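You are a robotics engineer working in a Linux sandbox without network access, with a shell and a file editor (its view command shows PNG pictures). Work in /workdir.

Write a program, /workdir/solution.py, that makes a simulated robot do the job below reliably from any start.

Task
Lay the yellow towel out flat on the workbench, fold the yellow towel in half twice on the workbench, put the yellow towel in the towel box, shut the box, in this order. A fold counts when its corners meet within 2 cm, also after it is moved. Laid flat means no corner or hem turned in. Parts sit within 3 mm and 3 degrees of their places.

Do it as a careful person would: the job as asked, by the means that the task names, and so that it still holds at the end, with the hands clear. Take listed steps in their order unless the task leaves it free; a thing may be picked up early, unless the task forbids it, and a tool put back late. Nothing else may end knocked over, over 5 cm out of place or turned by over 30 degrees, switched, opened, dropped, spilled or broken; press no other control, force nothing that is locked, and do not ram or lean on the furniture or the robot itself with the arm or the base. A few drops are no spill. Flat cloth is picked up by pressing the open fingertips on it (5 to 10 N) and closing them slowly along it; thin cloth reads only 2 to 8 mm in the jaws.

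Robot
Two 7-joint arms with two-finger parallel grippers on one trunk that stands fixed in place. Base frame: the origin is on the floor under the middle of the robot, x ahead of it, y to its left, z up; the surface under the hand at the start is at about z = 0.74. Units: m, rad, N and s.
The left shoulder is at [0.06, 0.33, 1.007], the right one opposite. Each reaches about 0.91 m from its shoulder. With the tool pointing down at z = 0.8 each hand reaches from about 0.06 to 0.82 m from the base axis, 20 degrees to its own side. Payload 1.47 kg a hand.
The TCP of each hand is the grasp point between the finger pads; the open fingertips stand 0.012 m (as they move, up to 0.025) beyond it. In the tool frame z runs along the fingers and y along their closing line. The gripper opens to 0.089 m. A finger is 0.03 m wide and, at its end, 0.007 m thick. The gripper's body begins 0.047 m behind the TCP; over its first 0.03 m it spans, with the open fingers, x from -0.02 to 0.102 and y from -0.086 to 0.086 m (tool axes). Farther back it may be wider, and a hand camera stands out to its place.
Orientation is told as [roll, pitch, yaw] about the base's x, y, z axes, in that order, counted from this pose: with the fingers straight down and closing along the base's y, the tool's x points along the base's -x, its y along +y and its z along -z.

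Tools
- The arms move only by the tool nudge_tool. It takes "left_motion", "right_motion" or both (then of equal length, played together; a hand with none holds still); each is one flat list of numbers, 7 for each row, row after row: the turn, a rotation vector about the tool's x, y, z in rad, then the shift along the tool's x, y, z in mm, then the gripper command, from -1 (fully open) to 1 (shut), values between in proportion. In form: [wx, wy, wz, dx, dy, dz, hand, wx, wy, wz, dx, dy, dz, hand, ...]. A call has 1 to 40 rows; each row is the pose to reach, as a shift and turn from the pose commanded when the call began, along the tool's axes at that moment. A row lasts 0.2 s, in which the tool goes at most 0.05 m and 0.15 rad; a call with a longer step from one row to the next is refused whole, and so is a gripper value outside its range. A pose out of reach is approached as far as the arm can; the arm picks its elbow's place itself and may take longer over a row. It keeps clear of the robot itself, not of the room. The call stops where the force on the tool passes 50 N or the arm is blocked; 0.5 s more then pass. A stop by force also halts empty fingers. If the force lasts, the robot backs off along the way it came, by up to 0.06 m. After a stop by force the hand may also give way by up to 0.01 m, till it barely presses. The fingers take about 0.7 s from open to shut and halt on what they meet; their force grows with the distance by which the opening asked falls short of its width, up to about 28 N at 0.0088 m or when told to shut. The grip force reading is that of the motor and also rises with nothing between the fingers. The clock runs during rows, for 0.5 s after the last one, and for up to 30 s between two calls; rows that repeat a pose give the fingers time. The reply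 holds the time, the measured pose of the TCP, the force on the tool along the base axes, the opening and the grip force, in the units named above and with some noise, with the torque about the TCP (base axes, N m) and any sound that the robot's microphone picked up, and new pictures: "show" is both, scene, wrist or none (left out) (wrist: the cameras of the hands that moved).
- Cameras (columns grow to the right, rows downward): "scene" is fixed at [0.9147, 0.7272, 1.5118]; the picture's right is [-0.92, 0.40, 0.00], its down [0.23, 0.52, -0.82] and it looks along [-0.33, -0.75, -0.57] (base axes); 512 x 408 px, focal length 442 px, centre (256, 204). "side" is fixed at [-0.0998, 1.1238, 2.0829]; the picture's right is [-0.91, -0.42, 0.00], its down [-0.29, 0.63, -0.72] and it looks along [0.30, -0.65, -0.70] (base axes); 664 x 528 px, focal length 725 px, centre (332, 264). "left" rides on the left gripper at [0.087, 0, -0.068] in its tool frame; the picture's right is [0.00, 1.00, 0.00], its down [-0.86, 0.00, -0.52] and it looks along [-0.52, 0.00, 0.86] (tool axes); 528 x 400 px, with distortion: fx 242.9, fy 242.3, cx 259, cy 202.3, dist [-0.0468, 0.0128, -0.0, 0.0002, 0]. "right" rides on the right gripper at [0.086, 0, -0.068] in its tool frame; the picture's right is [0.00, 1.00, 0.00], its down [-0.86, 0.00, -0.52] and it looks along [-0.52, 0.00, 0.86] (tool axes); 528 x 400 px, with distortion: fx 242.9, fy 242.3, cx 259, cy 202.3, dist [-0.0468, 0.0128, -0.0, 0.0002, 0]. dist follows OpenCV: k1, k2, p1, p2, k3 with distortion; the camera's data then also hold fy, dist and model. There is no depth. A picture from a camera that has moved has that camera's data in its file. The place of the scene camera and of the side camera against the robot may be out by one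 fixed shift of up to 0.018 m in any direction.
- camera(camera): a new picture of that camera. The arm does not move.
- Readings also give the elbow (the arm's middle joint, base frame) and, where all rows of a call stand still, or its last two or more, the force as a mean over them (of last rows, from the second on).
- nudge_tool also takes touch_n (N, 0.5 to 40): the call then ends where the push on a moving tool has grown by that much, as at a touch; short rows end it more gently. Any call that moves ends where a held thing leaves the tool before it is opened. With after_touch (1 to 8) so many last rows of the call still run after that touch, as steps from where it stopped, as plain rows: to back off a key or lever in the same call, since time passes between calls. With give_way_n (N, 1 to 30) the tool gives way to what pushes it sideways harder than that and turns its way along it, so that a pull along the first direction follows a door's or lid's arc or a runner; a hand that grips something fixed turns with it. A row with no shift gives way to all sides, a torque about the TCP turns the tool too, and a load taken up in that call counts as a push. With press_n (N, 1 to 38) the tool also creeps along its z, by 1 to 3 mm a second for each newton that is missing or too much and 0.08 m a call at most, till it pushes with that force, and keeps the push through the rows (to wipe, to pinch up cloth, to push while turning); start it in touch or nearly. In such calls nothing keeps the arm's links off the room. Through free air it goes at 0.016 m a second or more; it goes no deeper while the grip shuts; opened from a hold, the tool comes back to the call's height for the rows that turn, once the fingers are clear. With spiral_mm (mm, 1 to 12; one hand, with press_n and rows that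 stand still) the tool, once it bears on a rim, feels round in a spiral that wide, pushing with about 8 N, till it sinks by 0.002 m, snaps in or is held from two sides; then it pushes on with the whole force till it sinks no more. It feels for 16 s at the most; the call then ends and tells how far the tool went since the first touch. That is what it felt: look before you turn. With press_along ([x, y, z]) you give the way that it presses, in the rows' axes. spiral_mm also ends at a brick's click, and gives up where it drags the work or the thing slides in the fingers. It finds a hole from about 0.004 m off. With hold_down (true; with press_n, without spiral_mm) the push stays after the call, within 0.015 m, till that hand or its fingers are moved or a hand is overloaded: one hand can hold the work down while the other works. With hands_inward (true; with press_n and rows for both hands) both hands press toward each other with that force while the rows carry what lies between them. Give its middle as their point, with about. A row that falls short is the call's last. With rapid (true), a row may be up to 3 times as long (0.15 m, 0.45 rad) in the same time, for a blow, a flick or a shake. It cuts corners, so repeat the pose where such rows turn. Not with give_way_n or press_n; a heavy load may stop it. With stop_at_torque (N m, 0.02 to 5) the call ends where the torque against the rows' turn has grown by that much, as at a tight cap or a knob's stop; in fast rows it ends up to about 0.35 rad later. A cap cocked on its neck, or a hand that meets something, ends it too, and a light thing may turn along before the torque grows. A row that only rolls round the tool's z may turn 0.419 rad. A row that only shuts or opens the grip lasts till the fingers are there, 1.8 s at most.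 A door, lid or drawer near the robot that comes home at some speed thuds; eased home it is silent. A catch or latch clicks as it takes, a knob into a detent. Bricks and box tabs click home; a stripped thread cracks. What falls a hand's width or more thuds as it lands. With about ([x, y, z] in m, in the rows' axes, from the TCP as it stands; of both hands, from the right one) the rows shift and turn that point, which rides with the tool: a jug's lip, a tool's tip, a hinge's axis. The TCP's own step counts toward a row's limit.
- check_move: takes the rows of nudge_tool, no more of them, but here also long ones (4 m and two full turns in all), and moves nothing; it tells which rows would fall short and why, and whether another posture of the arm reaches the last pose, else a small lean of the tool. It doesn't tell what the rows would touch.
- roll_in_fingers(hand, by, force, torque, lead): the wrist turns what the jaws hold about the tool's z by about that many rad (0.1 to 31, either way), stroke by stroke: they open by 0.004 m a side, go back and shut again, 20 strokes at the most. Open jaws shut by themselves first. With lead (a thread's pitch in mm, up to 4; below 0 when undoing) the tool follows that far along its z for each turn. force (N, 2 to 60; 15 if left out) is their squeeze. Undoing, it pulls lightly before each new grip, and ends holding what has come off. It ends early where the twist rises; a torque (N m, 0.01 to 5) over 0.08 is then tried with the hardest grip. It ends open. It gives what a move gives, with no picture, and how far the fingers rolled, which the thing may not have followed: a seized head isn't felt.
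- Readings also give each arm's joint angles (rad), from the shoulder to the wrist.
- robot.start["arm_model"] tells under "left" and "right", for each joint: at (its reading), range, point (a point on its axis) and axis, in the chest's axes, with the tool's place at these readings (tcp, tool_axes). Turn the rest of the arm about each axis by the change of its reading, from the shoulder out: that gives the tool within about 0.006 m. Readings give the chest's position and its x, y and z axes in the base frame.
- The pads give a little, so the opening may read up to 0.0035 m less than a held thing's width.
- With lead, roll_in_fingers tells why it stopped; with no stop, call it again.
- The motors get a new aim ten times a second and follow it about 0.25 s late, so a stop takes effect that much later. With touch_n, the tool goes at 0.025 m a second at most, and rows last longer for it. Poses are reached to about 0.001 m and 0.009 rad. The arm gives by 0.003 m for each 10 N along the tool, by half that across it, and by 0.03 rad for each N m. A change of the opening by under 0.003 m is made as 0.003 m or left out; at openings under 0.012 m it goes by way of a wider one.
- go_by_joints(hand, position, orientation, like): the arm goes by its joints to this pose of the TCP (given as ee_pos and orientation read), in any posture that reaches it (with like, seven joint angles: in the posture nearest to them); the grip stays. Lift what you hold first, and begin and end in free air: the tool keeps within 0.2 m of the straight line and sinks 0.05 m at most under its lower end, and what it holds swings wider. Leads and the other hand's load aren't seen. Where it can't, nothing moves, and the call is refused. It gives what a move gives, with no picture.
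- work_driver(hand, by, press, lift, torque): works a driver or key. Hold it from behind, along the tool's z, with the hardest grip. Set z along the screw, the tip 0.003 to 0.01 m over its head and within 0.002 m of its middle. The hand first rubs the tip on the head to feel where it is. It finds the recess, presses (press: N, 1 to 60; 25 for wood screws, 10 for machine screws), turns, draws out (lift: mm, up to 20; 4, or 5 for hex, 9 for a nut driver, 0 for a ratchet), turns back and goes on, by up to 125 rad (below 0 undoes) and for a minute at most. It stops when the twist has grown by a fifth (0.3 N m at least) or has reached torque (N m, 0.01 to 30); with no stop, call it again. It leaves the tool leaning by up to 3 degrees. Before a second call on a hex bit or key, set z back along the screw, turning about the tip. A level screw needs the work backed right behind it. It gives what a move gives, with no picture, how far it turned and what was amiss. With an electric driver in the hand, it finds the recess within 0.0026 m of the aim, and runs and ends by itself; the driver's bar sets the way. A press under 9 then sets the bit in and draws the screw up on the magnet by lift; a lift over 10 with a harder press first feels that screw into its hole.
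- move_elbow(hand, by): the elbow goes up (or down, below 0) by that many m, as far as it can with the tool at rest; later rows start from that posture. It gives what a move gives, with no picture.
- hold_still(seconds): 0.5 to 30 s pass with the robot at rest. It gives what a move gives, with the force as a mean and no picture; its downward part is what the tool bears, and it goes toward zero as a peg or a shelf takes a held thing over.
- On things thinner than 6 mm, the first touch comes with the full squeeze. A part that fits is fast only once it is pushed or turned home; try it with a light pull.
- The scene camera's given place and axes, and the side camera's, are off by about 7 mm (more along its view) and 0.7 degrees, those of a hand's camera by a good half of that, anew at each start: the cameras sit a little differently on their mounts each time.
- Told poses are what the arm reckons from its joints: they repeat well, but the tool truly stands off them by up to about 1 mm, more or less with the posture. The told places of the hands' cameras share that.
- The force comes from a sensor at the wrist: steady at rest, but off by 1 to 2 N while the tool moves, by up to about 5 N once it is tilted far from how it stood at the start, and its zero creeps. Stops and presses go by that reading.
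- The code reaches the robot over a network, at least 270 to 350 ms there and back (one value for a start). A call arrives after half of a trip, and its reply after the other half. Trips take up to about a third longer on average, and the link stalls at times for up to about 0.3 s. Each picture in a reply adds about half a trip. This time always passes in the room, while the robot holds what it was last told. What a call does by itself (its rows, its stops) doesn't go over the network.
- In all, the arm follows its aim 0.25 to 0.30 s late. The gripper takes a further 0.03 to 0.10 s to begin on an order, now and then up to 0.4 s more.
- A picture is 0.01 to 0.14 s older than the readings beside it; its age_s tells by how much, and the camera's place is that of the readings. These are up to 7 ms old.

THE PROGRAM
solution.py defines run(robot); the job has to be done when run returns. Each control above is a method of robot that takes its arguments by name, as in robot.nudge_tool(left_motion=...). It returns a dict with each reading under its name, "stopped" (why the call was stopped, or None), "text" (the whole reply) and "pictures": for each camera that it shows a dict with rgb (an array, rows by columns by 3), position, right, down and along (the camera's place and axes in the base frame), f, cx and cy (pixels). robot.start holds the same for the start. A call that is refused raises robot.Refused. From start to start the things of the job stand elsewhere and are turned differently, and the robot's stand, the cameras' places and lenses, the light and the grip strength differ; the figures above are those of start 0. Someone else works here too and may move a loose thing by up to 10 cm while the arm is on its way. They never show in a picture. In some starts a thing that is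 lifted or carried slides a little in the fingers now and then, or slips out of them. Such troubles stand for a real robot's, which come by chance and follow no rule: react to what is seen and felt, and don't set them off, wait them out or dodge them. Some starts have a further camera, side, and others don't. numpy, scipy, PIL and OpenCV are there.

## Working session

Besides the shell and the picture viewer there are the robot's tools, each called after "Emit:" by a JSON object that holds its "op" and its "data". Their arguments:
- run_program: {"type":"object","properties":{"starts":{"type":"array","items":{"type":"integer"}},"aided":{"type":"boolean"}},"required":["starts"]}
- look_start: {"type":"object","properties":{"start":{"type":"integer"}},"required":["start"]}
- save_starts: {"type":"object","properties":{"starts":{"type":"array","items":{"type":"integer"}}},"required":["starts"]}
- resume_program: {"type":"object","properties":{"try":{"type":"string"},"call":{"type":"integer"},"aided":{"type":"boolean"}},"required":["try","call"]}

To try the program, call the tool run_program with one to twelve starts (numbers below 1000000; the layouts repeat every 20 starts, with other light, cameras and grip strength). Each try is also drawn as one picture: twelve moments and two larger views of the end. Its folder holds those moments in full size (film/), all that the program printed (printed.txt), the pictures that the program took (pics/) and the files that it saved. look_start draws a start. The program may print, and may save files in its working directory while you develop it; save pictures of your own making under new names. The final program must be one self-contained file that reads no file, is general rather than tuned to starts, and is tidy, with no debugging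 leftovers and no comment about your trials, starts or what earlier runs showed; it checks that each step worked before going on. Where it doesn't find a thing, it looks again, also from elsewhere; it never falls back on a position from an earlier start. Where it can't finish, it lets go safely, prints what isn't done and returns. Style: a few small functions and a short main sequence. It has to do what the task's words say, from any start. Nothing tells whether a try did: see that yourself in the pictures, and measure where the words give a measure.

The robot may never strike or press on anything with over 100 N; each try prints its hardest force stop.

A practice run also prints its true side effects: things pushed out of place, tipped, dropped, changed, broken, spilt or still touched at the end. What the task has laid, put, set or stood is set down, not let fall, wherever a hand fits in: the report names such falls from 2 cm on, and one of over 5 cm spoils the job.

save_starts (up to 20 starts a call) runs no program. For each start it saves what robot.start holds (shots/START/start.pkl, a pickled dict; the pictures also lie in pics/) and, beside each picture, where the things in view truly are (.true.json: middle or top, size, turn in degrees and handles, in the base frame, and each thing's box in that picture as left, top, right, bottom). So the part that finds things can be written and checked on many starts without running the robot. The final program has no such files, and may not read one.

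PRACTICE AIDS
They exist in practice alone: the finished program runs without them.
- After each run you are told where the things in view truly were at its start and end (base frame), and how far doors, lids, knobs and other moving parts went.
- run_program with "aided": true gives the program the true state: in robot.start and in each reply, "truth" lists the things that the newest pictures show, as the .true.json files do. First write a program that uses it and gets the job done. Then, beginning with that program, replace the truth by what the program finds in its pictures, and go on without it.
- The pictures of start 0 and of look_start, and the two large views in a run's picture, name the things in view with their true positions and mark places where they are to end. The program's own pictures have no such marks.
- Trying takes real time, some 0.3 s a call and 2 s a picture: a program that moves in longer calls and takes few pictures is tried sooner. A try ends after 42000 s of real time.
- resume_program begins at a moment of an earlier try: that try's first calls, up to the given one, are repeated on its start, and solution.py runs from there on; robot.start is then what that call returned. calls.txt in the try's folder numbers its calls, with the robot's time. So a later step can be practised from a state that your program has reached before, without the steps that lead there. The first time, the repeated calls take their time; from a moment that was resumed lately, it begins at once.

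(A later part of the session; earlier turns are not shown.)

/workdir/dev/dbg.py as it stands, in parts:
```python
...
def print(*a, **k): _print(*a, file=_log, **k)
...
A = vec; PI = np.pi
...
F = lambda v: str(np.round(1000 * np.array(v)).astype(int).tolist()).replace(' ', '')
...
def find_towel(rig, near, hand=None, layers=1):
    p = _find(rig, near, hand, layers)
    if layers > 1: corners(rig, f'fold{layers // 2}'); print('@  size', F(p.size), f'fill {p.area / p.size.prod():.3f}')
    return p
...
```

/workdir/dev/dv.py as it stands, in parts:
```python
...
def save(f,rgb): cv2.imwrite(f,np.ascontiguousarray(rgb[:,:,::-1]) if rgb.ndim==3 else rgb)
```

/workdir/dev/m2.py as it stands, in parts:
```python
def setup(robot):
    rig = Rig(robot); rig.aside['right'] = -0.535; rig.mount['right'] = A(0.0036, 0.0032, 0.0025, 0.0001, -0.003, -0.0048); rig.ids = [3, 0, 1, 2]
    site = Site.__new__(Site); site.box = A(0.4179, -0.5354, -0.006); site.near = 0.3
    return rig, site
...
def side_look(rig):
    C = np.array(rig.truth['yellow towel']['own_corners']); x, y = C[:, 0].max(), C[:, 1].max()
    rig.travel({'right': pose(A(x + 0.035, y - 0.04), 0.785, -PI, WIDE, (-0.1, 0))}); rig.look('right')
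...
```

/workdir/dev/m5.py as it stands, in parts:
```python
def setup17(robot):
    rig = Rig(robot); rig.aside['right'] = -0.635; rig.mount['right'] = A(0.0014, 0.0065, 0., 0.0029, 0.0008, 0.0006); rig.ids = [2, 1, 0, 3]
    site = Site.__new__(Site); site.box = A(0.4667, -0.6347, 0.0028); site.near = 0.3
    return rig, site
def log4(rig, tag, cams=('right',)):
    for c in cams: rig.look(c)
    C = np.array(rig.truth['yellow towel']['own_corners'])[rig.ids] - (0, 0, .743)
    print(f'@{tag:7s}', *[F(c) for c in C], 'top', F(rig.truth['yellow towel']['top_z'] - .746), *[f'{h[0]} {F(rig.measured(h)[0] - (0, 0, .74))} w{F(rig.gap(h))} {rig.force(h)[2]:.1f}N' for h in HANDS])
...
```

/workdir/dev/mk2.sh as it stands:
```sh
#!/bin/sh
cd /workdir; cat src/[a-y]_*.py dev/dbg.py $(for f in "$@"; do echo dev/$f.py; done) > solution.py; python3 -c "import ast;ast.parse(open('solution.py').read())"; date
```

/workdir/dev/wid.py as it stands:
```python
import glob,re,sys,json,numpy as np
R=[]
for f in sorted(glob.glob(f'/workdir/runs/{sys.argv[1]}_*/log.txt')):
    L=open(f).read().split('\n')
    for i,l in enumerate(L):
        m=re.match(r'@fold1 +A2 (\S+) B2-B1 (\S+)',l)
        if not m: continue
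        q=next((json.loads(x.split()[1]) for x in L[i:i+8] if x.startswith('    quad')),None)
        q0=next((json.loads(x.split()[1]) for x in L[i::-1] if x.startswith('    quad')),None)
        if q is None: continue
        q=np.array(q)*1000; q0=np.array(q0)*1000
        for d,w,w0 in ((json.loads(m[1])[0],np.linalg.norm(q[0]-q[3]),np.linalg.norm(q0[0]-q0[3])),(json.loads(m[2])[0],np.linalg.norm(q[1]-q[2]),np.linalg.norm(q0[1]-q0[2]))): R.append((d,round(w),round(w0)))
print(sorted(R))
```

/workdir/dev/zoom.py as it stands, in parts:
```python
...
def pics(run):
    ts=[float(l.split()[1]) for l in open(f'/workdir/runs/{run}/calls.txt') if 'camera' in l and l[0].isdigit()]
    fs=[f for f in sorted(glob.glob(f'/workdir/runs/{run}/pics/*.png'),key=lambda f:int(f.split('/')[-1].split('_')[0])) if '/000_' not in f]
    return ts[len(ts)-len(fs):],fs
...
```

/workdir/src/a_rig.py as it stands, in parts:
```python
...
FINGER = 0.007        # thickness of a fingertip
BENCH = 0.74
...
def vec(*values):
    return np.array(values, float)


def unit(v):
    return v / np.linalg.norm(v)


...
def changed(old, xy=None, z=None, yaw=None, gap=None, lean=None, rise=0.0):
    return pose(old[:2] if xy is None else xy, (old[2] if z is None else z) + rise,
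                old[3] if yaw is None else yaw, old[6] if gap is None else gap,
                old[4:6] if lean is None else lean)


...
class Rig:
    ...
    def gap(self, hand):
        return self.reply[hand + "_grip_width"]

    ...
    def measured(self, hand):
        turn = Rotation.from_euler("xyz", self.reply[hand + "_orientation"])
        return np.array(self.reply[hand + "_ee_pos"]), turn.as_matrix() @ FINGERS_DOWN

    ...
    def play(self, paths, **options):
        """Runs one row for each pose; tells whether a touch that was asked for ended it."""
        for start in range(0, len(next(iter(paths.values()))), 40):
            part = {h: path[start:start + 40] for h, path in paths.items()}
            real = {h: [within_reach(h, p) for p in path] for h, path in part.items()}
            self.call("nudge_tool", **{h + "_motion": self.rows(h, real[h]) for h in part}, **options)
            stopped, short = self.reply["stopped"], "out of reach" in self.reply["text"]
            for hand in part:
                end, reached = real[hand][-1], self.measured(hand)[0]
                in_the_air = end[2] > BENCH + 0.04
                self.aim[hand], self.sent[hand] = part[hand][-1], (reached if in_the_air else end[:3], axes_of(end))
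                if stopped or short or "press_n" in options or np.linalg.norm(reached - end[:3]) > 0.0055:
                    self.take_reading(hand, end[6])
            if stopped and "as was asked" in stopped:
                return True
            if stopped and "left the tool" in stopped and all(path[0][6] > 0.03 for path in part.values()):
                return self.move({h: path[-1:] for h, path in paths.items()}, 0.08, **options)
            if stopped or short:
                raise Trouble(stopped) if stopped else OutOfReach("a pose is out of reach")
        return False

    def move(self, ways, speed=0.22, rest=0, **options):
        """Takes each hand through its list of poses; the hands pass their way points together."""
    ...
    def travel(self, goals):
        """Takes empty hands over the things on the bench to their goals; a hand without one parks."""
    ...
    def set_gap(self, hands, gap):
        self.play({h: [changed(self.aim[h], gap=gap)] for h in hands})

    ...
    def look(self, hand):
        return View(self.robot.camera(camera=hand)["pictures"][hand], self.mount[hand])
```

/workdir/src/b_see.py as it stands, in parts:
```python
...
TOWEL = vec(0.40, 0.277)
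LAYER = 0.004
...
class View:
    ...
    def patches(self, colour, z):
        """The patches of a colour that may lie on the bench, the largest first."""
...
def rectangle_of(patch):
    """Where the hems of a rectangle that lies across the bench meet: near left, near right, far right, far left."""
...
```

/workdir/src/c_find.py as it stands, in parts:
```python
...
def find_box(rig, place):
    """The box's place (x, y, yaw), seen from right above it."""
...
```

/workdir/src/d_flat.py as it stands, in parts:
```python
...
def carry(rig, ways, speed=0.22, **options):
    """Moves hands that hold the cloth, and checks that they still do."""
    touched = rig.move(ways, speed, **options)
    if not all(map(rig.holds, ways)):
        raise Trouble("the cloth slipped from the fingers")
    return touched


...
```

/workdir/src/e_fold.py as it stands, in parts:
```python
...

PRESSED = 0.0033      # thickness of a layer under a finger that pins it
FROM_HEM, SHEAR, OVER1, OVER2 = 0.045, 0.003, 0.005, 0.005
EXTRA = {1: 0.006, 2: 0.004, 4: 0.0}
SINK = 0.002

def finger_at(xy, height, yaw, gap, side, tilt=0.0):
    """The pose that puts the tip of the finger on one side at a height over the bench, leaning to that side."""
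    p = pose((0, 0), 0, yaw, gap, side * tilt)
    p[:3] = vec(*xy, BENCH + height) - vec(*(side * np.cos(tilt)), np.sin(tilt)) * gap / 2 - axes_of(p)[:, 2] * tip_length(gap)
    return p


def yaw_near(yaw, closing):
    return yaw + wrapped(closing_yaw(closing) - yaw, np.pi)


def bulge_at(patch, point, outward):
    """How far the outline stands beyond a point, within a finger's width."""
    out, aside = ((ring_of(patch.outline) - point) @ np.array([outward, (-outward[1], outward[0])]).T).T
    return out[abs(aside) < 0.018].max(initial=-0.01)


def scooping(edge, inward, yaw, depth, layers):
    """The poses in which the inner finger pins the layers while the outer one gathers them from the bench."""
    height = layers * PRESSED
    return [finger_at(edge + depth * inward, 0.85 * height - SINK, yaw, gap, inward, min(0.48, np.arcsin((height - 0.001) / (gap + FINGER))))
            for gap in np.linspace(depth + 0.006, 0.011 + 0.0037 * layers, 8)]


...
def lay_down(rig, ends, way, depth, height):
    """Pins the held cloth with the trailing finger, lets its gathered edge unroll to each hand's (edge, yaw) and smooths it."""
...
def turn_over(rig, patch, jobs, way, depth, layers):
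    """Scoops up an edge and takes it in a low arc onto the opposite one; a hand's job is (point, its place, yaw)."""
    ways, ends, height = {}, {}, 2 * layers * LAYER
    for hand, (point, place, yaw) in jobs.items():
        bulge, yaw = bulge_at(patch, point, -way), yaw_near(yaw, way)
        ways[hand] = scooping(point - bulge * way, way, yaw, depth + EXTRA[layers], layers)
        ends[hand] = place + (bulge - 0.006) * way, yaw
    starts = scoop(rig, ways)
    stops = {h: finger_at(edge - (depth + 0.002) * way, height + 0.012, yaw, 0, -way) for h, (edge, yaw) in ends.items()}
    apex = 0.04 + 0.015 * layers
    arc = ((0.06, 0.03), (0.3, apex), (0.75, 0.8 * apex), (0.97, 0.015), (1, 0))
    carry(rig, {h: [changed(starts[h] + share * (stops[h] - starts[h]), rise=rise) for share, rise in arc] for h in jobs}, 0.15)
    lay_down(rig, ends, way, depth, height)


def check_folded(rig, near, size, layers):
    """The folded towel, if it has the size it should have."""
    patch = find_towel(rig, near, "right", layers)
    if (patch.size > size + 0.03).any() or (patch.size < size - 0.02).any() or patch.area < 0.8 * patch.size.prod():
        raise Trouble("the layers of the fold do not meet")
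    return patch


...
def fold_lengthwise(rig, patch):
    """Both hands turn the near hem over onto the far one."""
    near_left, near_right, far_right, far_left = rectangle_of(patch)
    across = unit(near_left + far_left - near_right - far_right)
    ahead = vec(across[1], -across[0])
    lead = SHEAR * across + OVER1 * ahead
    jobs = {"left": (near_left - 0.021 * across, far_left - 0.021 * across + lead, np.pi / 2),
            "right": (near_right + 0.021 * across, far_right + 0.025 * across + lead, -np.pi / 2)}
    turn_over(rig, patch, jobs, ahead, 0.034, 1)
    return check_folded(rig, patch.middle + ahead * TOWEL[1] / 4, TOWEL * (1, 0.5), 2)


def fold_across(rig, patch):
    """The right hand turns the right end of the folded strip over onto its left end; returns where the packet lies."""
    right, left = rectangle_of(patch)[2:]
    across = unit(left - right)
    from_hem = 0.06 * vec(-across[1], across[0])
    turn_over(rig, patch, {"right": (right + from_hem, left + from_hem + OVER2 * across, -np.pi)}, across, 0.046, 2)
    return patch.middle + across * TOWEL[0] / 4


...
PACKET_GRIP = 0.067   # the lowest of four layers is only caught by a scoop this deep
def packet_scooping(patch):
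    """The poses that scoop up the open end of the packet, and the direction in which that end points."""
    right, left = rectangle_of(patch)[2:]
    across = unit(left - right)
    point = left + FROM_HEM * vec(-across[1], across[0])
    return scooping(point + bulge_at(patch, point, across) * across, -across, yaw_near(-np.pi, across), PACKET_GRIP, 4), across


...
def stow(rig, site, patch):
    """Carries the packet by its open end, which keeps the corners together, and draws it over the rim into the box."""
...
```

```bash
cd /workdir && cat dev/m2.py dev/m6.py; for r in 036 037 038 039; do echo == $r; grep -h '^@' runs/${r}_*/log.txt | cut -c1-160 | tail -16; done
```

```text
def setup(robot):
    rig = Rig(robot); rig.aside['right'] = -0.535; rig.mount['right'] = A(0.0036, 0.0032, 0.0025, 0.0001, -0.003, -0.0048); rig.ids = [3, 0, 1, 2]
    site = Site.__new__(Site); site.box = A(0.4179, -0.5354, -0.006); site.near = 0.3
    return rig, site
def log(rig, tag):
    rig.look('right'); print('@ A1', F(rig.truth['yellow towel']['own_corners'][2]), f'{rig.force("right")[2]:.1f}N', end=' '); corners(rig, tag)
def side_look(rig):
    C = np.array(rig.truth['yellow towel']['own_corners']); x, y = C[:, 0].max(), C[:, 1].max()
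    rig.travel({'right': pose(A(x + 0.035, y - 0.04), 0.785, -PI, WIDE, (-0.1, 0))}); rig.look('right')
def run(robot):
    rig, site = setup(robot); t = robot.start['time_s']; print('t', t, time.strftime('%X'))
    if t < 240:
        p = find_towel(rig, A(.51, -.05), 'right', 4); side_look(rig)
        way, across = packet_scooping(p); held = scoop(rig, {'right': way})['right']; log(rig, 'pinched')
        carry(rig, {"right": [changed(held, xy=held[:2] - shift * across, z=z) for shift, z in ((0.02, 0.82), (0.06, 0.87), (0.0, 0.82), (-0.03, 0.795))]}, 0.15)
        lay_down(rig, {'right': (held[:2] + 0.09 * across, held[3])}, across, PACKET_GRIP, 4 * LAYER); log(rig, 'laid'); side_look(rig)
    else:
        X = along(site.box[2]); yaw = site.box[2] - 1.5 * PI; mid = site.box[:2] + 0.008 * along(yaw + PI)
        at = lambda x, h, gap: finger_at(mid + x * X, FLOOR + h, yaw, gap, -X)
        log(rig, 'box0')
        for x, g in ((.029, .026), (.027, .04), (.027, .053), (.027, .066), (.015, .066), (.005, .066)):
            rig.move({'right': [at(x, .016, g)]}, speed=0.05, rest=1); log(rig, f'box{g}')
    print(time.strftime('%X'))
def lifted(edge, inward, yaw, depth, height, course, n=2):
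    pts = np.vstack([np.linspace(a, b, n + 1)[k > 0:] for k, (a, b) in enumerate(zip(course, course[1:]))])
    out = []
    for a, b in pts:
        tilt = np.arctan2(height - b, a)
        out.append(finger_at(edge + depth * inward, 0.85 * height + FINGER * max(0, -np.sin(tilt)), yaw, np.hypot(a, height - b), inward, tilt))
    return out
def run(robot):
    rig, site = setup(robot)
    p = find_towel(rig, A(.51, -.05), 'right', 4)
    right, left = rectangle_of(p)[2:]; across = unit(left - right); point = left + 0.06 * vec(-across[1], across[0]); edge = point + bulge_at(p, point, across) * across
    course = ((.066, .002), (.053, .001), (.040, .001), (.039, .018), (.038, .035), (.031, .031), (.026, .021), (.024, .013))
    way = lifted(edge, -across, yaw_near(-PI, across), 0.06, 0.0132, course)
    rig.travel({'right': changed(way[0], rise=0.024)}); rig.move({'right': way[:1]}, speed=0.03, rest=1); log(rig, 'down')
    for a, b in ((1, 5), (5, 9), (9, 11), (11, 15)): rig.move({'right': way[a:b]}); log(rig, f'p{b}')
    rig.set_gap(['right'], 0); log(rig, 'shut'); print('@ jaws', F(rig.gap('right')))
== 036
@  jaws [6,6]
@  jaws end [6,6]
@fold1  A2 [-2,0,6] B2-B1 [-1,4,12] zA1 0 top 17 t=206
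@  size [405,153] fill 0.885
@  jaws [13]
@  jaws end [12]
@fold2  A2 [-2,0,6] B2 [2,-4,14] B1 [0,-15,23] MAX 15 zA1 0 top 37 t=231
@  size [206,151] fill 0.909
@  jaws [14]
@  jaws end [12]
@box    A2 [-15,11,0] B2 [-3,8,22] B1 [-9,-2,31] MAX 19 zA1 5 top 33 t=272
@  corner in box [102,66] insets [[11,4],[0,19],[3,7],[13,13]]
@  felt 12 1.4 N
@  s 12@  felt 10 -0.1 N
@  s 16@  felt 10 1.1 N
@  s 26@  felt 15 1.6 N
== 037
@fold2  A2 [-2,0,6] B2 [2,-4,14] B1 [0,-15,23] MAX 15 zA1 0 top 37 t=233
@  size [206,152] fill 0.905
@  jaws [14]
@ A1 [563,29,745] 5.4N @pinched A2 [-1,2,9] B2 [11,-18,56] B1 [1,-40,57] MAX 42 zA1 2 top 56 t=246
@  jaws end [12]
@ A1 [568,90,743] 0.1N @laid   A2 [-5,9,4] B2 [-1,-1,17] B1 [-7,-10,25] MAX 19 zA1 0 top 37 t=260
== 038
@ A1 [478,-591,767] 8.2N @box0   A2 [-5,1,10] B2 [-1,-44,46] B1 [-12,-58,39] MAX 59 zA1 24 top 67 t=253
@ A1 [489,-593,760] 5.2N @box0.026 A2 [-9,4,12] B2 [2,-30,45] B1 [-6,-47,45] MAX 51 zA1 17 top 59 t=256
@ A1 [499,-598,748] 1.9N @box0.04 A2 [-14,4,12] B2 [-3,-11,43] B1 [-14,-19,50] MAX 24 zA1 5 top 52 t=258
@ A1 [500,-600,748] 1.7N @box0.053 A2 [-11,10,1] B2 [-5,3,22] B1 [-15,-7,34] MAX 17 zA1 5 top 38 t=260
@ A1 [501,-600,748] 1.4N @box0.066 A2 [-11,10,1] B2 [-5,3,23] B1 [-15,-8,34] MAX 18 zA1 5 top 38 t=262
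@ A1 [490,-600,748] 1.2N @box0.066 A2 [-12,10,1] B2 [-5,3,21] B1 [-15,-8,33] MAX 18 zA1 5 top 38 t=264
@ A1 [480,-601,748] 1.4N @box0.066 A2 [-11,10,2] B2 [-4,3,21] B1 [-15,-8,32] MAX 18 zA1 5 top 39 t=266
== 039
@fold2  A2 [-2,0,6] B2 [2,-4,14] B1 [0,-15,23] MAX 15 zA1 0 top 37 t=232
@  size [206,151] fill 0.910
@ A1 [573,49,743] -0.1N @bench  A2 [-2,0,6] B2 [2,-4,14] B1 [0,-15,23] MAX 15 zA1 0 top 37 t=236
@ A1 [573,49,743] 4.1N @bench  A2 [-2,0,6] B2 [2,-4,16] B1 [-1,-17,26] MAX 17 zA1 0 top 37 t=239
@ A1 [560,33,746] 9.1N @bench  A2 [2,1,9] B2 [12,-23,56] B1 [-2,-48,55] MAX 49 zA1 3 top 56 t=243
@  jaws [14]
@ A1 [471,-595,775] -0.1N @box    A2 [-5,2,10] B2 [-2,-33,46] B1 [-18,-52,42] MAX 56 zA1 32 top 75 t=255
@  jaws end [12]
@ A1 [476,-594,767] 7.5N @box    A2 [-6,2,9] B2 [-2,-37,45] B1 [-17,-54,41] MAX 57 zA1 24 top 66 t=257
@ A1 [494,-600,748] 7.0N @box    A2 [-5,11,3] B2 [-6,4,17] B1 [-16,-3,29] MAX 18 zA1 5 top 44 t=260
@box    A2 [-4,11,4] B2 [-4,4,16] B1 [-11,-2,24] MAX 15 zA1 5 top 37 t=277
```

```bash
cd /workdir && cat > dev/m9.py <<'E'
def run(robot):
    rig, site = setup(robot)
    p = find_towel(rig, A(.51, -.05), 'right', 4)
    right, left = rectangle_of(p)[2:]; across = unit(left - right); point = left + 0.045 * vec(-across[1], across[0]); edge = point + bulge_at(p, point, across) * across
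    yaw = yaw_near(-PI, across); depth = .067
    def way_for(cmd, real): return [finger_at(edge - depth * across, cmd, yaw, gap, -across, min(0.48, np.arcsin(real / (gap + FINGER)))) for gap in np.linspace(depth + .006, .024, 8)]
    way = way_for(.011, .008)
    rig.travel({'right': changed(way[0], rise=0.024)})
    for cmd in (.011, .007, .004):
        way = way_for(cmd, .008); rig.move({'right': way[:1]}, speed=0.03, rest=3); print('@ real', F(rig.measured('right')[0][2] - way[0][2] + cmd), end=' '); log(rig, 'down')
        rig.aim['right'] = way[0]
    for a, b in ((1, 3), (3, 5), (5, 8)): rig.play({'right': way[a:b]}); print('@ real', F(rig.measured('right')[0][2] - way[b - 1][2] + cmd), end=' '); log(rig, f'p{b}')
    rig.set_gap(['right'], 0); log(rig, 'shut'); print('@ jaws', F(rig.gap('right')))
    held = changed(rig.aim['right'], lean=(0, 0))
    carry(rig, {"right": [changed(held, xy=held[:2] - shift * across, z=z) for shift, z in ((0.02, 0.82), (0.06, 0.87), (0.0, 0.82), (-0.03, 0.795))]}, 0.15); log(rig, 'over')
    lay_down(rig, {'right': (held[:2] + 0.09 * across, held[3])}, across, PACKET_GRIP, 4 * LAYER); log(rig, 'laid'); side_look(rig)
E
dev/mk2.sh m2 m9
```

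```text
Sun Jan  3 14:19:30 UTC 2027
```

Emit:
{"op": "resume_program", "data": {"try": "036_start1", "call": 92, "aided": true}}

```text
start 1: the program ran to its end; ended at 272 s after 27 calls; force stops 0; side effects: none; picture: runs/047_start1/film.png
truly, at the start (base frame, m): yellow towel middle [0.69, 0.242, 0.762], its own corners [[0.717, 0.187, 0.76], [0.795, 0.307, 0.796], [0.594, 0.331, 0.776], [0.592, 0.151, 0.747]], 33% lying open; workbench top [0.597, -0.195, 0.74], turned -90.0 degrees; towel box top [0.417, -0.535, 0.745], turned -90.0 degrees; towel box lid middle [0.366, 0.204, 0.757], turned 8.0 degrees; drip tray middle [0.69, 0.238, 0.754], turned -90.0 degrees; towel box middle [0.417, -0.535, 0.767], turned -90.0 degrees
truly, at the end (base frame, m): yellow towel middle [0.512, -0.009, 0.753], its own corners [[0.569, 0.09, 0.757], [0.564, 0.084, 0.766], [0.568, 0.091, 0.743], [0.564, 0.101, 0.748]], 27% lying open; workbench top [0.597, -0.195, 0.74], turned -90.0 degrees; towel box top [0.417, -0.535, 0.745], turned -90.0 degrees; towel box lid middle [0.366, 0.204, 0.757], turned 8.0 degrees; drip tray middle [0.69, 0.238, 0.754], turned -90.0 degrees
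```

```bash
cd /workdir; grep -h '^@\|!!' runs/047_*/log.txt | cut -c1-220
```

```text
@fold2  A2 [-2,0,6] B2 [2,-4,14] B1 [0,-15,23] MAX 15 zA1 0 top 37 t=233
@  size [205,152] fill 0.909
@ real 13 @ A1 [573,49,743] 4.8N @down   A2 [-2,0,6] B2 [2,-5,18] B1 [-1,-19,29] MAX 19 zA1 0 top 37 t=238
@ real 11 @ A1 [573,49,743] 8.1N @down   A2 [-2,0,6] B2 [2,-5,20] B1 [-1,-20,29] MAX 20 zA1 0 top 37 t=241
@ real 10 @ A1 [573,50,743] 10.9N @down   A2 [-1,0,6] B2 [3,-6,20] B1 [0,-21,30] MAX 21 zA1 0 top 37 t=243
@ real 8 @ A1 [574,48,743] 17.7N @p3     A2 [0,-2,9] B2 [3,-7,35] B1 [2,-19,36] MAX 19 zA1 0 top 37 t=245
@ real 8 @ A1 [573,41,745] 13.9N @p5     A2 [0,1,8] B2 [4,-32,50] B1 [0,-44,47] MAX 45 zA1 2 top 49 t=247
@ real 10 @ A1 [570,28,748] 22.3N @p8     A2 [-1,1,6] B2 [2,-17,46] B1 [-4,-28,47] MAX 29 zA1 5 top 49 t=249
@ A1 [571,21,747] 25.6N @shut   A2 [-1,2,7] B2 [2,-16,48] B1 [-7,-27,49] MAX 30 zA1 4 top 50 t=252
@ jaws 19
@ A1 [566,48,759] 7.0N @over   A2 [-2,1,10] B2 [4,-19,42] B1 [-7,-31,43] MAX 32 zA1 16 top 56 t=256
@  jaws end [14]
@ A1 [568,91,743] 0.1N @laid   A2 [-4,10,5] B2 [1,-1,14] B1 [-4,-7,23] MAX 17 zA1 0 top 36 t=268
```

```bash
cd /workdir && python3 - <<'E'
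from PIL import Image
import glob
a=sorted(glob.glob('runs/047_start1/pics/*.png'),key=lambda f:int(f.split('/')[-1].split('_')[0]))
b=sorted(glob.glob('runs/037_start1/pics/*.png'),key=lambda f:int(f.split('/')[-1].split('_')[0]))
print(a,b)
W=Image.new('RGB',(1584,1200))
for i,f in enumerate([b[-4],a[-1],a[-7],a[-4]]): W.paste(Image.open(f).resize((792,600),Image.LANCZOS),(792*(i%2),600*(i//2)))
W.save('v/m.png')
E
```

```text
['runs/047_start1/pics/123_right.png', 'runs/047_start1/pics/125_right.png', 'runs/047_start1/pics/128_right.png', 'runs/047_start1/pics/130_right.png', 'runs/047_start1/pics/133_right.png', 'runs/047_start1/pics/135_right.png', 'runs/047_start1/pics/137_right.png', 'runs/047_start1/pics/139_right.png', 'runs/047_start1/pics/141_right.png', 'runs/047_start1/pics/143_right.png', 'runs/047_start1/pics/150_right.png', 'runs/047_start1/pics/153_right.png'] ['runs/037_start1/pics/122_right.png', 'runs/037_start1/pics/124_right.png', 'runs/037_start1/pics/126_right.png', 'runs/037_start1/pics/131_right.png', 'runs/037_start1/pics/138_right.png', 'runs/037_start1/pics/140_right.png']
```

View /workdir/v/m.png

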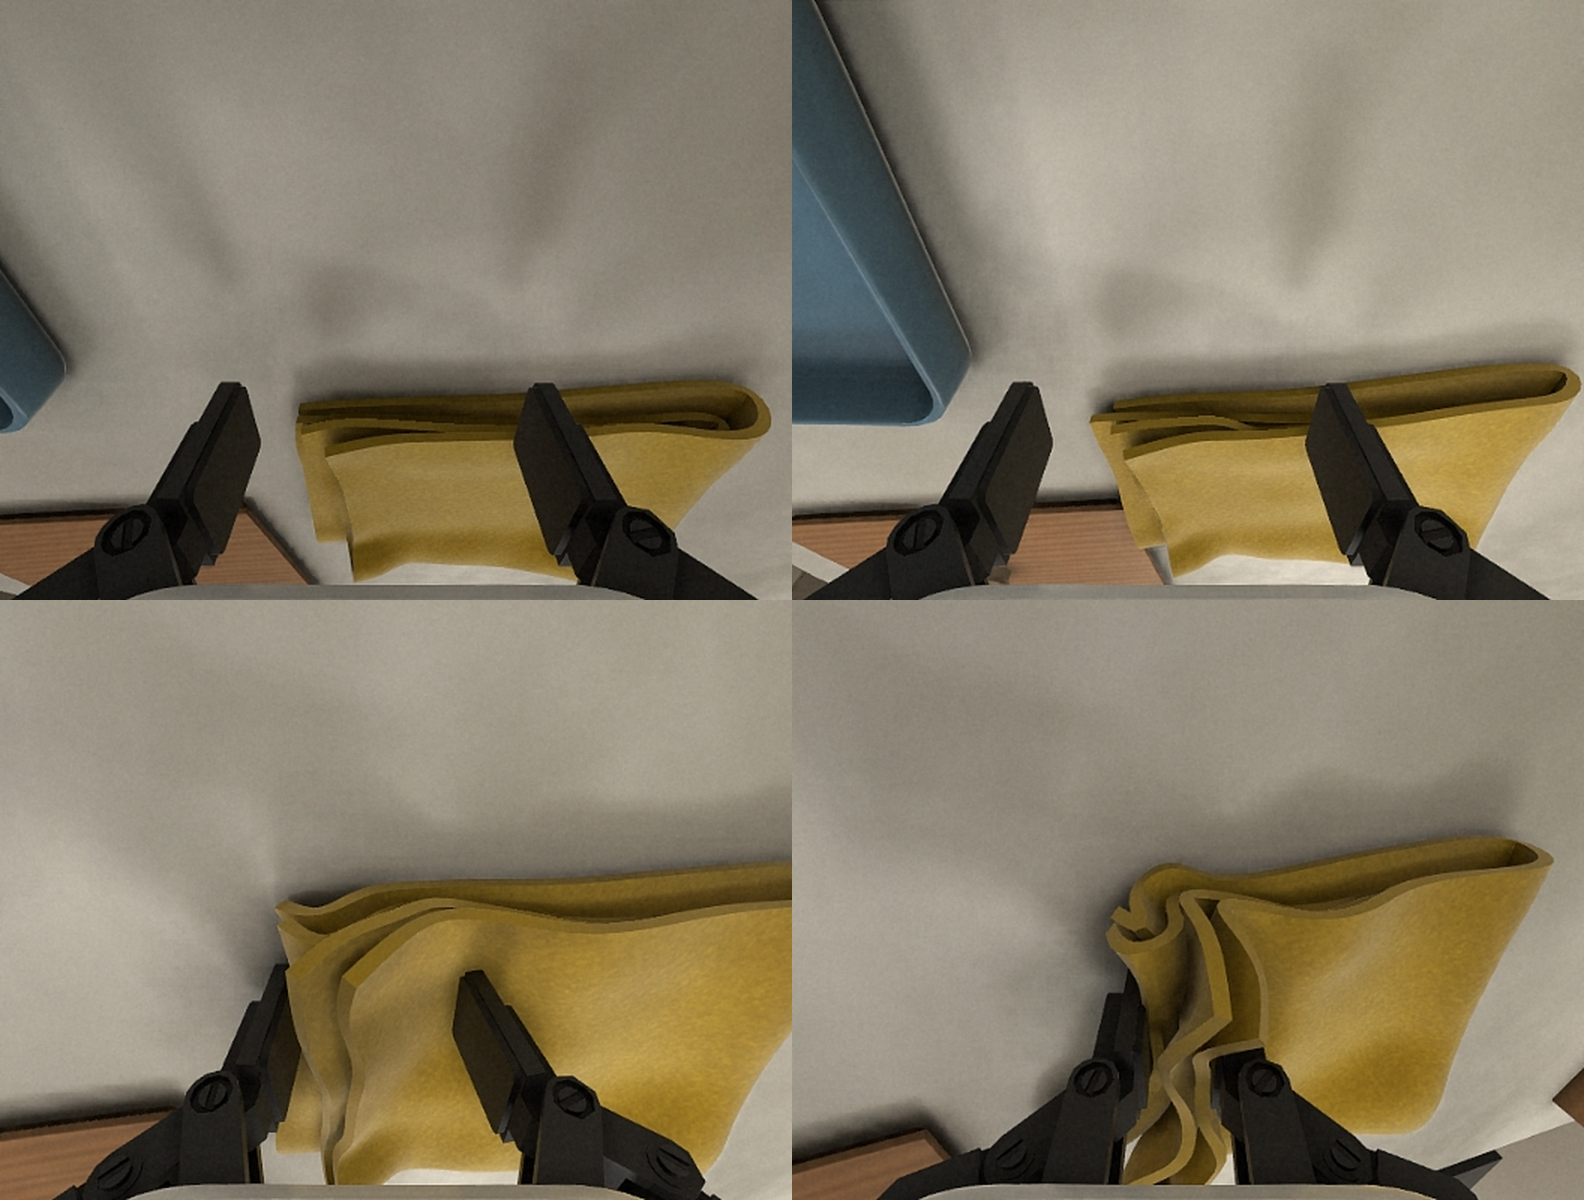

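```bash
cd /workdir
python3 - <<'E'
s=open('/workdir/src/e_fold.py').read()
a=s.index("PRESSED ="); b=s.index("def finger_at")
s=s[:a]+'''PRESSED = 0.0025      # thickness of a layer under a finger that pins it
P = dict(sink=0.005, extra1=0.008, extra2=0.004, left_in=0.007, right_in=0.012, over1=0.007, over2=0.004, hem2=0.045, hem=0.045, grip=0.067)


'''+s[b:]
s=s.replace("0.85 * height - SINK, yaw, gap, inward, min(0.48, np.arcsin((height - 0.001) / (gap + FINGER))))","height - P['sink'], yaw, gap, inward, np.arcsin((height - 0.0018) / (gap + FINGER)))")
s=s.replace("depth + EXTRA[layers]","depth + P[f'extra{layers}']")
s=s.replace("lead = SHEAR * across + OVER1 * ahead","lead = P['over1'] * ahead")
s=s.replace("far_left - 0.021 * across + lead","far_left - (0.021 + P['left_in']) * across + lead").replace("far_right + 0.025 * across + lead","far_right + (0.021 + P['right_in']) * across + lead")
s=s.replace("from_hem = 0.06 *","from_hem = P['hem2'] *").replace("OVER2","P['over2']").replace("FROM_HEM","P['hem']")
s=s.replace("yaw_near(-np.pi, across), PACKET_GRIP, 4)","yaw_near(-np.pi, across), P['grip'], 4)")
open('/workdir/src/e_fold.py','w').write(s)
s=open('/workdir/src/a_rig.py').read()
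s=s.replace("np.linalg.norm(reached - end[:3]) > 0.0055:","np.linalg.norm(reached - end[:3]) > (0.0055 if in_the_air else 0.014):")
open('/workdir/src/a_rig.py','w').write(s)
E
cat > dev/m8.py <<'E'
def run(robot):
    rig, site = setup17(robot)
    p = next(iter(rig.look('right').patches('towel', BENCH + LAYER)))
    p = fold_lengthwise(rig, p); log4(rig, 'end', ())
    c = fold_across(rig, p); p = check_folded(rig, c, TOWEL / 2, 4)
    stow(rig, site, p); site.box = find_box(rig, site.box)
E
dev/mk2.sh m5 m8; sed -n 1,40p src/e_fold.py | grep -n "sink\|P ="
```

```text
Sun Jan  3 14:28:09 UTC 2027
6:P = dict(sink=0.005, extra1=0.008, extra2=0.004, left_in=0.007, right_in=0.012, over1=0.007, over2=0.004, hem2=0.045, hem=0.045, grip=0.067)
29:    return [finger_at(edge + depth * inward, height - P['sink'], yaw, gap, inward, np.arcsin((height - 0.0018) / (gap + FINGER)))
```

Emit:
{"op": "resume_program", "data": {"try": "040_start17", "call": 83, "aided": true}}

```text
start 17: the program ran to its end; ended at 333 s after 54 calls; force stops 0; side effects: none; picture: runs/048_start17/film.png
truly, at the start (base frame, m): yellow towel middle [0.717, 0.131, 0.762], its own corners [[0.72, 0.07, 0.76], [0.839, 0.151, 0.796], [0.663, 0.25, 0.776], [0.591, 0.086, 0.747]], 33% lying open; workbench top [0.647, -0.295, 0.74], turned -90.0 degrees; towel box top [0.467, -0.635, 0.745], turned -90.0 degrees; towel box lid middle [0.422, 0.105, 0.757], turned -2.0 degrees; drip tray middle [0.716, 0.128, 0.754], turned -113.0 degrees
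truly, at the end (base frame, m): yellow towel middle [0.455, -0.641, 0.757], its own corners [[0.554, -0.698, 0.767], [0.565, -0.691, 0.755], [0.55, -0.696, 0.754], [0.551, -0.693, 0.748]], 26% lying open; workbench top [0.647, -0.295, 0.74], turned -90.0 degrees; towel box top [0.467, -0.635, 0.745], turned -90.0 degrees; towel box lid middle [0.422, 0.105, 0.757], turned -2.0 degrees; towel box middle [0.467, -0.635, 0.767], turned -90.0 degrees
```

```bash
cd /workdir; grep -h '^@\|!!\|quad' runs/048_*/log.txt | grep -v hover | cut -c1-220
```

```text
@flat shear [-6,13] z [11,10,0,4] yaw -0.1 open 1.0 top 8
    quad [[0.3,-0.058],[0.303,-0.451],[0.588,-0.46],[0.583,-0.061]]
@down    [309,-62,7] [310,-447,12] [583,-459,0] [581,-58,4] top 9 l [323,-80,24] w48 7.3N r [326,-431,24] w49 9.6N
@shut    [338,-74,26] [341,-441,32] [580,-460,0] [578,-59,4] top 29 l [338,-82,27] w6 8.5N r [341,-431,27] w5 12.9N
@over    [546,-81,44] [550,-440,49] [580,-460,0] [580,-59,4] top 46 l [546,-88,45] w5 -0.1N r [551,-429,44] w5 0.6N
@  jaws end [5,5]
@fold1  A2 [6,-10,2] B2-B1 [6,13,5] zA1 3 top 17 t=264
@  size [410,149] fill 0.890
@end     [602,-72,5] [582,-448,5] [576,-461,0] [596,-62,3] top 17 l [378,621,278] w89 0.1N r [565,-252,310] w89 0.1N
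    quad [[0.462,-0.045],[0.445,-0.45],[0.584,-0.455],[0.604,-0.068]]
@down    [602,-72,5] [582,-447,5] [577,-460,0] [596,-62,3] top 17 l [378,621,278] w89 0.0N r [541,-432,25] w57 9.5N
@shut    [601,-73,5] [582,-425,18] [578,-424,-1] [596,-63,3] top 30 l [378,621,278] w89 -0.1N r [544,-417,31] w11 12.1N
@over    [600,-70,5] [597,-120,38] [590,-127,19] [595,-61,4] top 53 l [378,621,278] w89 -0.1N r [558,-113,52] w9 1.7N
@  jaws end [9]
@fold2  A2 [5,-8,4] B2 [-1,6,14] B1 [2,0,19] MAX 15 zA1 2 top 31 t=292
@  size [202,148] fill 0.911
    quad [[0.458,-0.049],[0.451,-0.246],[0.589,-0.255],[0.604,-0.059]]
    quad [[0.458,-0.049],[0.451,-0.246],[0.589,-0.255],[0.604,-0.059]]
@down    [601,-69,5] [596,-56,18] [598,-64,24] [596,-61,3] top 31 l [378,621,278] w89 -0.1N r [558,-82,24] w75 10.6N
@shut    [590,-89,6] [590,-87,22] [599,-92,54] [590,-96,5] top 51 l [378,621,278] w89 0.0N r [558,-99,34] w16 13.5N
@over    [514,-695,35] [514,-689,50] [498,-694,83] [517,-685,24] top 80 l [379,621,278] w89 0.0N r [499,-658,57] w13 0.7N
@  jaws end [13]
@box    A2 [3,-1,6] B2 [-2,14,7] B1 [5,3,19] MAX 16 zA1 5 top 34 t=333
```

```bash
cd /workdir
grep -n '^    lid\|site\|== shift\|Trying\|@cycle\|@flat\|== fold\|== stow' runs/040_start6/log.txt | cut -c1-190 | head -50; ls runs/040_start6/film
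```

```text
3:    lid [ 0.3882  0.2413 -1.4308] true {'centre': [0.395, 0.24, 0.757], 'yaw': -172.0, 'tilt': 0}
4:@cycle [60,0,5,2]
5:== shift_lid
6:    lid [ 0.3884  0.2412 -1.4508] true {'centre': [0.395, 0.24, 0.757], 'yaw': -172.0, 'tilt': 0}
8:    lid [ 0.3894  0.2565 -1.5708] true {'centre': [0.396, 0.255, 0.757], 'yaw': -178.0, 'tilt': 0}
9:    site 0.3 -0.39025304 0.13153008 -0.10525303721427916
45:@flat shear [0,9] z [13,10,0,10] yaw -1.0 open 1.0 top 10
50:@flat shear [3,8] z [10,9,0,10] yaw -1.1 open 1.0 top 7
51:== fold_lengthwise
64:== fold_across
77:== stow
91:Trying again: stopped in row 4 (right hand): the held thing left the tool; the commanded pose is now the measured one
92:@cycle [60,0,5,2]
93:    site 0.3 -0.39087468 0.13153008 -0.1058746838569641
167:Trying again: the fingers found no cloth
189:Trying again: the fingers found no cloth
211:@flat shear [-25,-9] z [13,5,0,0] yaw 4.8 open 0.99 top 12
216:@flat shear [-20,-8] z [0,4,0,0] yaw 4.4 open 0.99 top 11
217:== fold_lengthwise
230:== fold_across
243:== stow
258:== stowed False
00_0s.png
01_27s.png
02_67s.png
03_94s.png
04_139s.png
05_180s.png
06_257s.png
07_327s.png
08_458s.png
09_569s.png
10_749s.png
11_811s.png
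```

View /workdir/runs/040_start6/film.png

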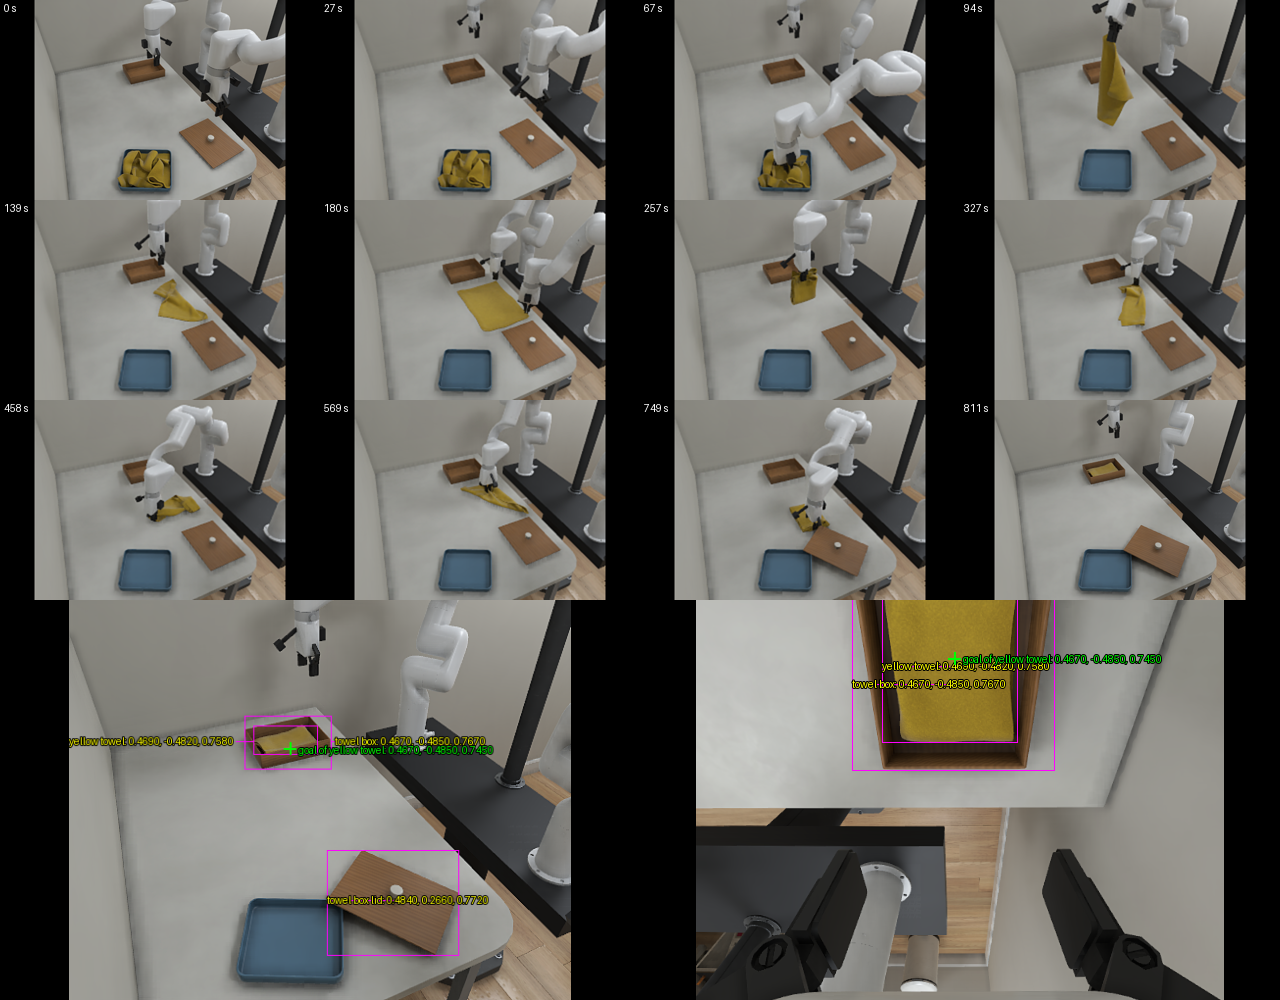

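```bash
cd /workdir && sed -n 200,232p runs/040_start6/log.txt | cut -c1-200 | sed 's/j=\[[^]]*\]//g'; python3 - <<'E'
import sys; sys.path.insert(0,'dev')
from zoom import *
ts,fs=pics('040_start6'); idx=[i for i,t in enumerate(ts) if 640<t<740]
print([(ts[i]) for i in idx])
W=Image.new('RGB',(528*3,400))
for k,i in enumerate(idx[-3:]): W.paste(Image.open(fs[i]),(528*k,0))
W.save('v/m.png')
E
```

```text
    seen a=0.569 size=[0.4315 0.2408] mid=[ 0.42  -0.106] clear=1.00 (0.308,0.110)f3.4c2@22 (0.291,-0.310)f2.1c0@61 (0.350,-0.319)f5.5c0@2 (0.502,-0.237)f0.9c1@0 (0.546,-0.007)f1.0c3@1
    true [[0.351,-0.319,0.743],[0.502,-0.237,0.743],[0.33,0.112,0.756],[0.546,-0.008,0.75]] top 0.775 open 0.56 [172, 247, 389, 367, 432, 233]
== spread (0.55,-0.01)f1.0 c3@1 (0.29,-0.31)f2.1 c0@61 len 0.396
[pinched] t=650.8 wall=2856 elb=-0.52 | l [0.526,-0.016,0.768] w=0.0066  | r [0.311,-0.299,0.772] w=0.0032 
[carried] t=654.0 wall=2877 elb=-0.52 | l [0.52,0.062,1.059] w=0.0059  | r [0.52,-0.274,1.059] w=0.0028 
[carried taut] t=655.8 wall=2887 elb=-0.52 | l [0.52,0.072,1.061] w=0.0059  | r [0.519,-0.283,1.06] w=0.0028 
[carried] t=658.7 wall=2902 elb=-0.52 | l [0.679,0.068,1.06] w=0.0059  | r [0.68,-0.279,1.06] w=0.0028 
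[carried] t=662.9 wall=2925 elb=-0.52 | l [0.33,0.069,0.776] w=0.0059  | r [0.33,-0.28,0.775] w=0.0028 
[towel] t=669.7 wall=2941 elb=-0.52
    seen a=0.972 size=[0.4093 0.2974] mid=[ 0.4299 -0.0937] clear=1.00 (0.578,0.094)f0.7c2@1 (0.289,0.097)f1.4c3@11 (0.271,-0.290)f1.5c0@3 (0.540,-0.304)f1.0c1@2
    true [[0.274,-0.289,0.748],[0.539,-0.302,0.743],[0.578,0.095,0.743],[0.3,0.093,0.756]] top 0.758 open 0.99 [265, 278, 399, 383, 490, 462]
@flat shear [-25,-9] z [13,5,0,0] yaw 4.8 open 0.99 top 12
    quad [[0.291,0.098],[0.268,-0.291],[0.543,-0.301],[0.579,0.094]]
[towel] t=683.6 wall=2966 elb=-0.52
    seen a=0.971 size=[0.4102 0.2941] mid=[ 0.4309 -0.0951] clear=1.00 (0.577,0.096)f0.7c2@1 (0.298,0.097)f1.5c3@1 (0.272,-0.290)f1.3c0@2 (0.540,-0.303)f1.0c1@2
    true [[0.274,-0.29,0.747],[0.539,-0.302,0.743],[0.576,0.097,0.743],[0.297,0.098,0.743]] top 0.757 open 0.99 [265, 279, 401, 389, 491, 468]
@flat shear [-20,-8] z [0,4,0,0] yaw 4.4 open 0.99 top 11
== fold_lengthwise
    quad [[0.293,0.096],[0.267,-0.291],[0.543,-0.304],[0.577,0.096]]
    bulge -2
    bulge -5
@  jaws [4,6]
[carried] t=702.1 wall=3053 elb=-0.52 | l [0.538,0.077,0.785] w=0.0035  | r [0.504,-0.275,0.784] w=0.0063 
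@  jaws end [4,6]
[carried] t=703.4 wall=3061 elb=-0.52 | l [0.536,0.077,0.774] w=0.0032  | r [0.503,-0.275,0.774] w=0.0063 
[towel] t=716.4 wall=3114 elb=-0.52
    seen a=0.519 size=[0.4106 0.161 ] mid=[ 0.4983 -0.0902] clear=1.00 (0.582,0.089)f4.7c2@3 (0.519,0.114)f7.4c3@41 (0.434,0.120)f1.2c3@125 (0.403,-0.286)f1.2c1@139 (0.544,-0.299)f0.8c1@3
    true [[0.545,-0.291,0.751],[0.541,-0.301,0.743],[0.58,0.092,0.743],[0.558,0.104,0.752]] top 0.764 open 0.54 [13, 27, 395, 395, 385, 405]
@fold1  A2 [-22,12,9] B2-B1 [4,10,8] zA1 0 top 18 t=716
@  size [411,161] fill 0.869
== fold_across
    quad [[0.436,0.113],[0.405,-0.281],[0.544,-0.3],[0.583,0.107]]
    bulge -4
[670.0, 683.9, 716.7]
```

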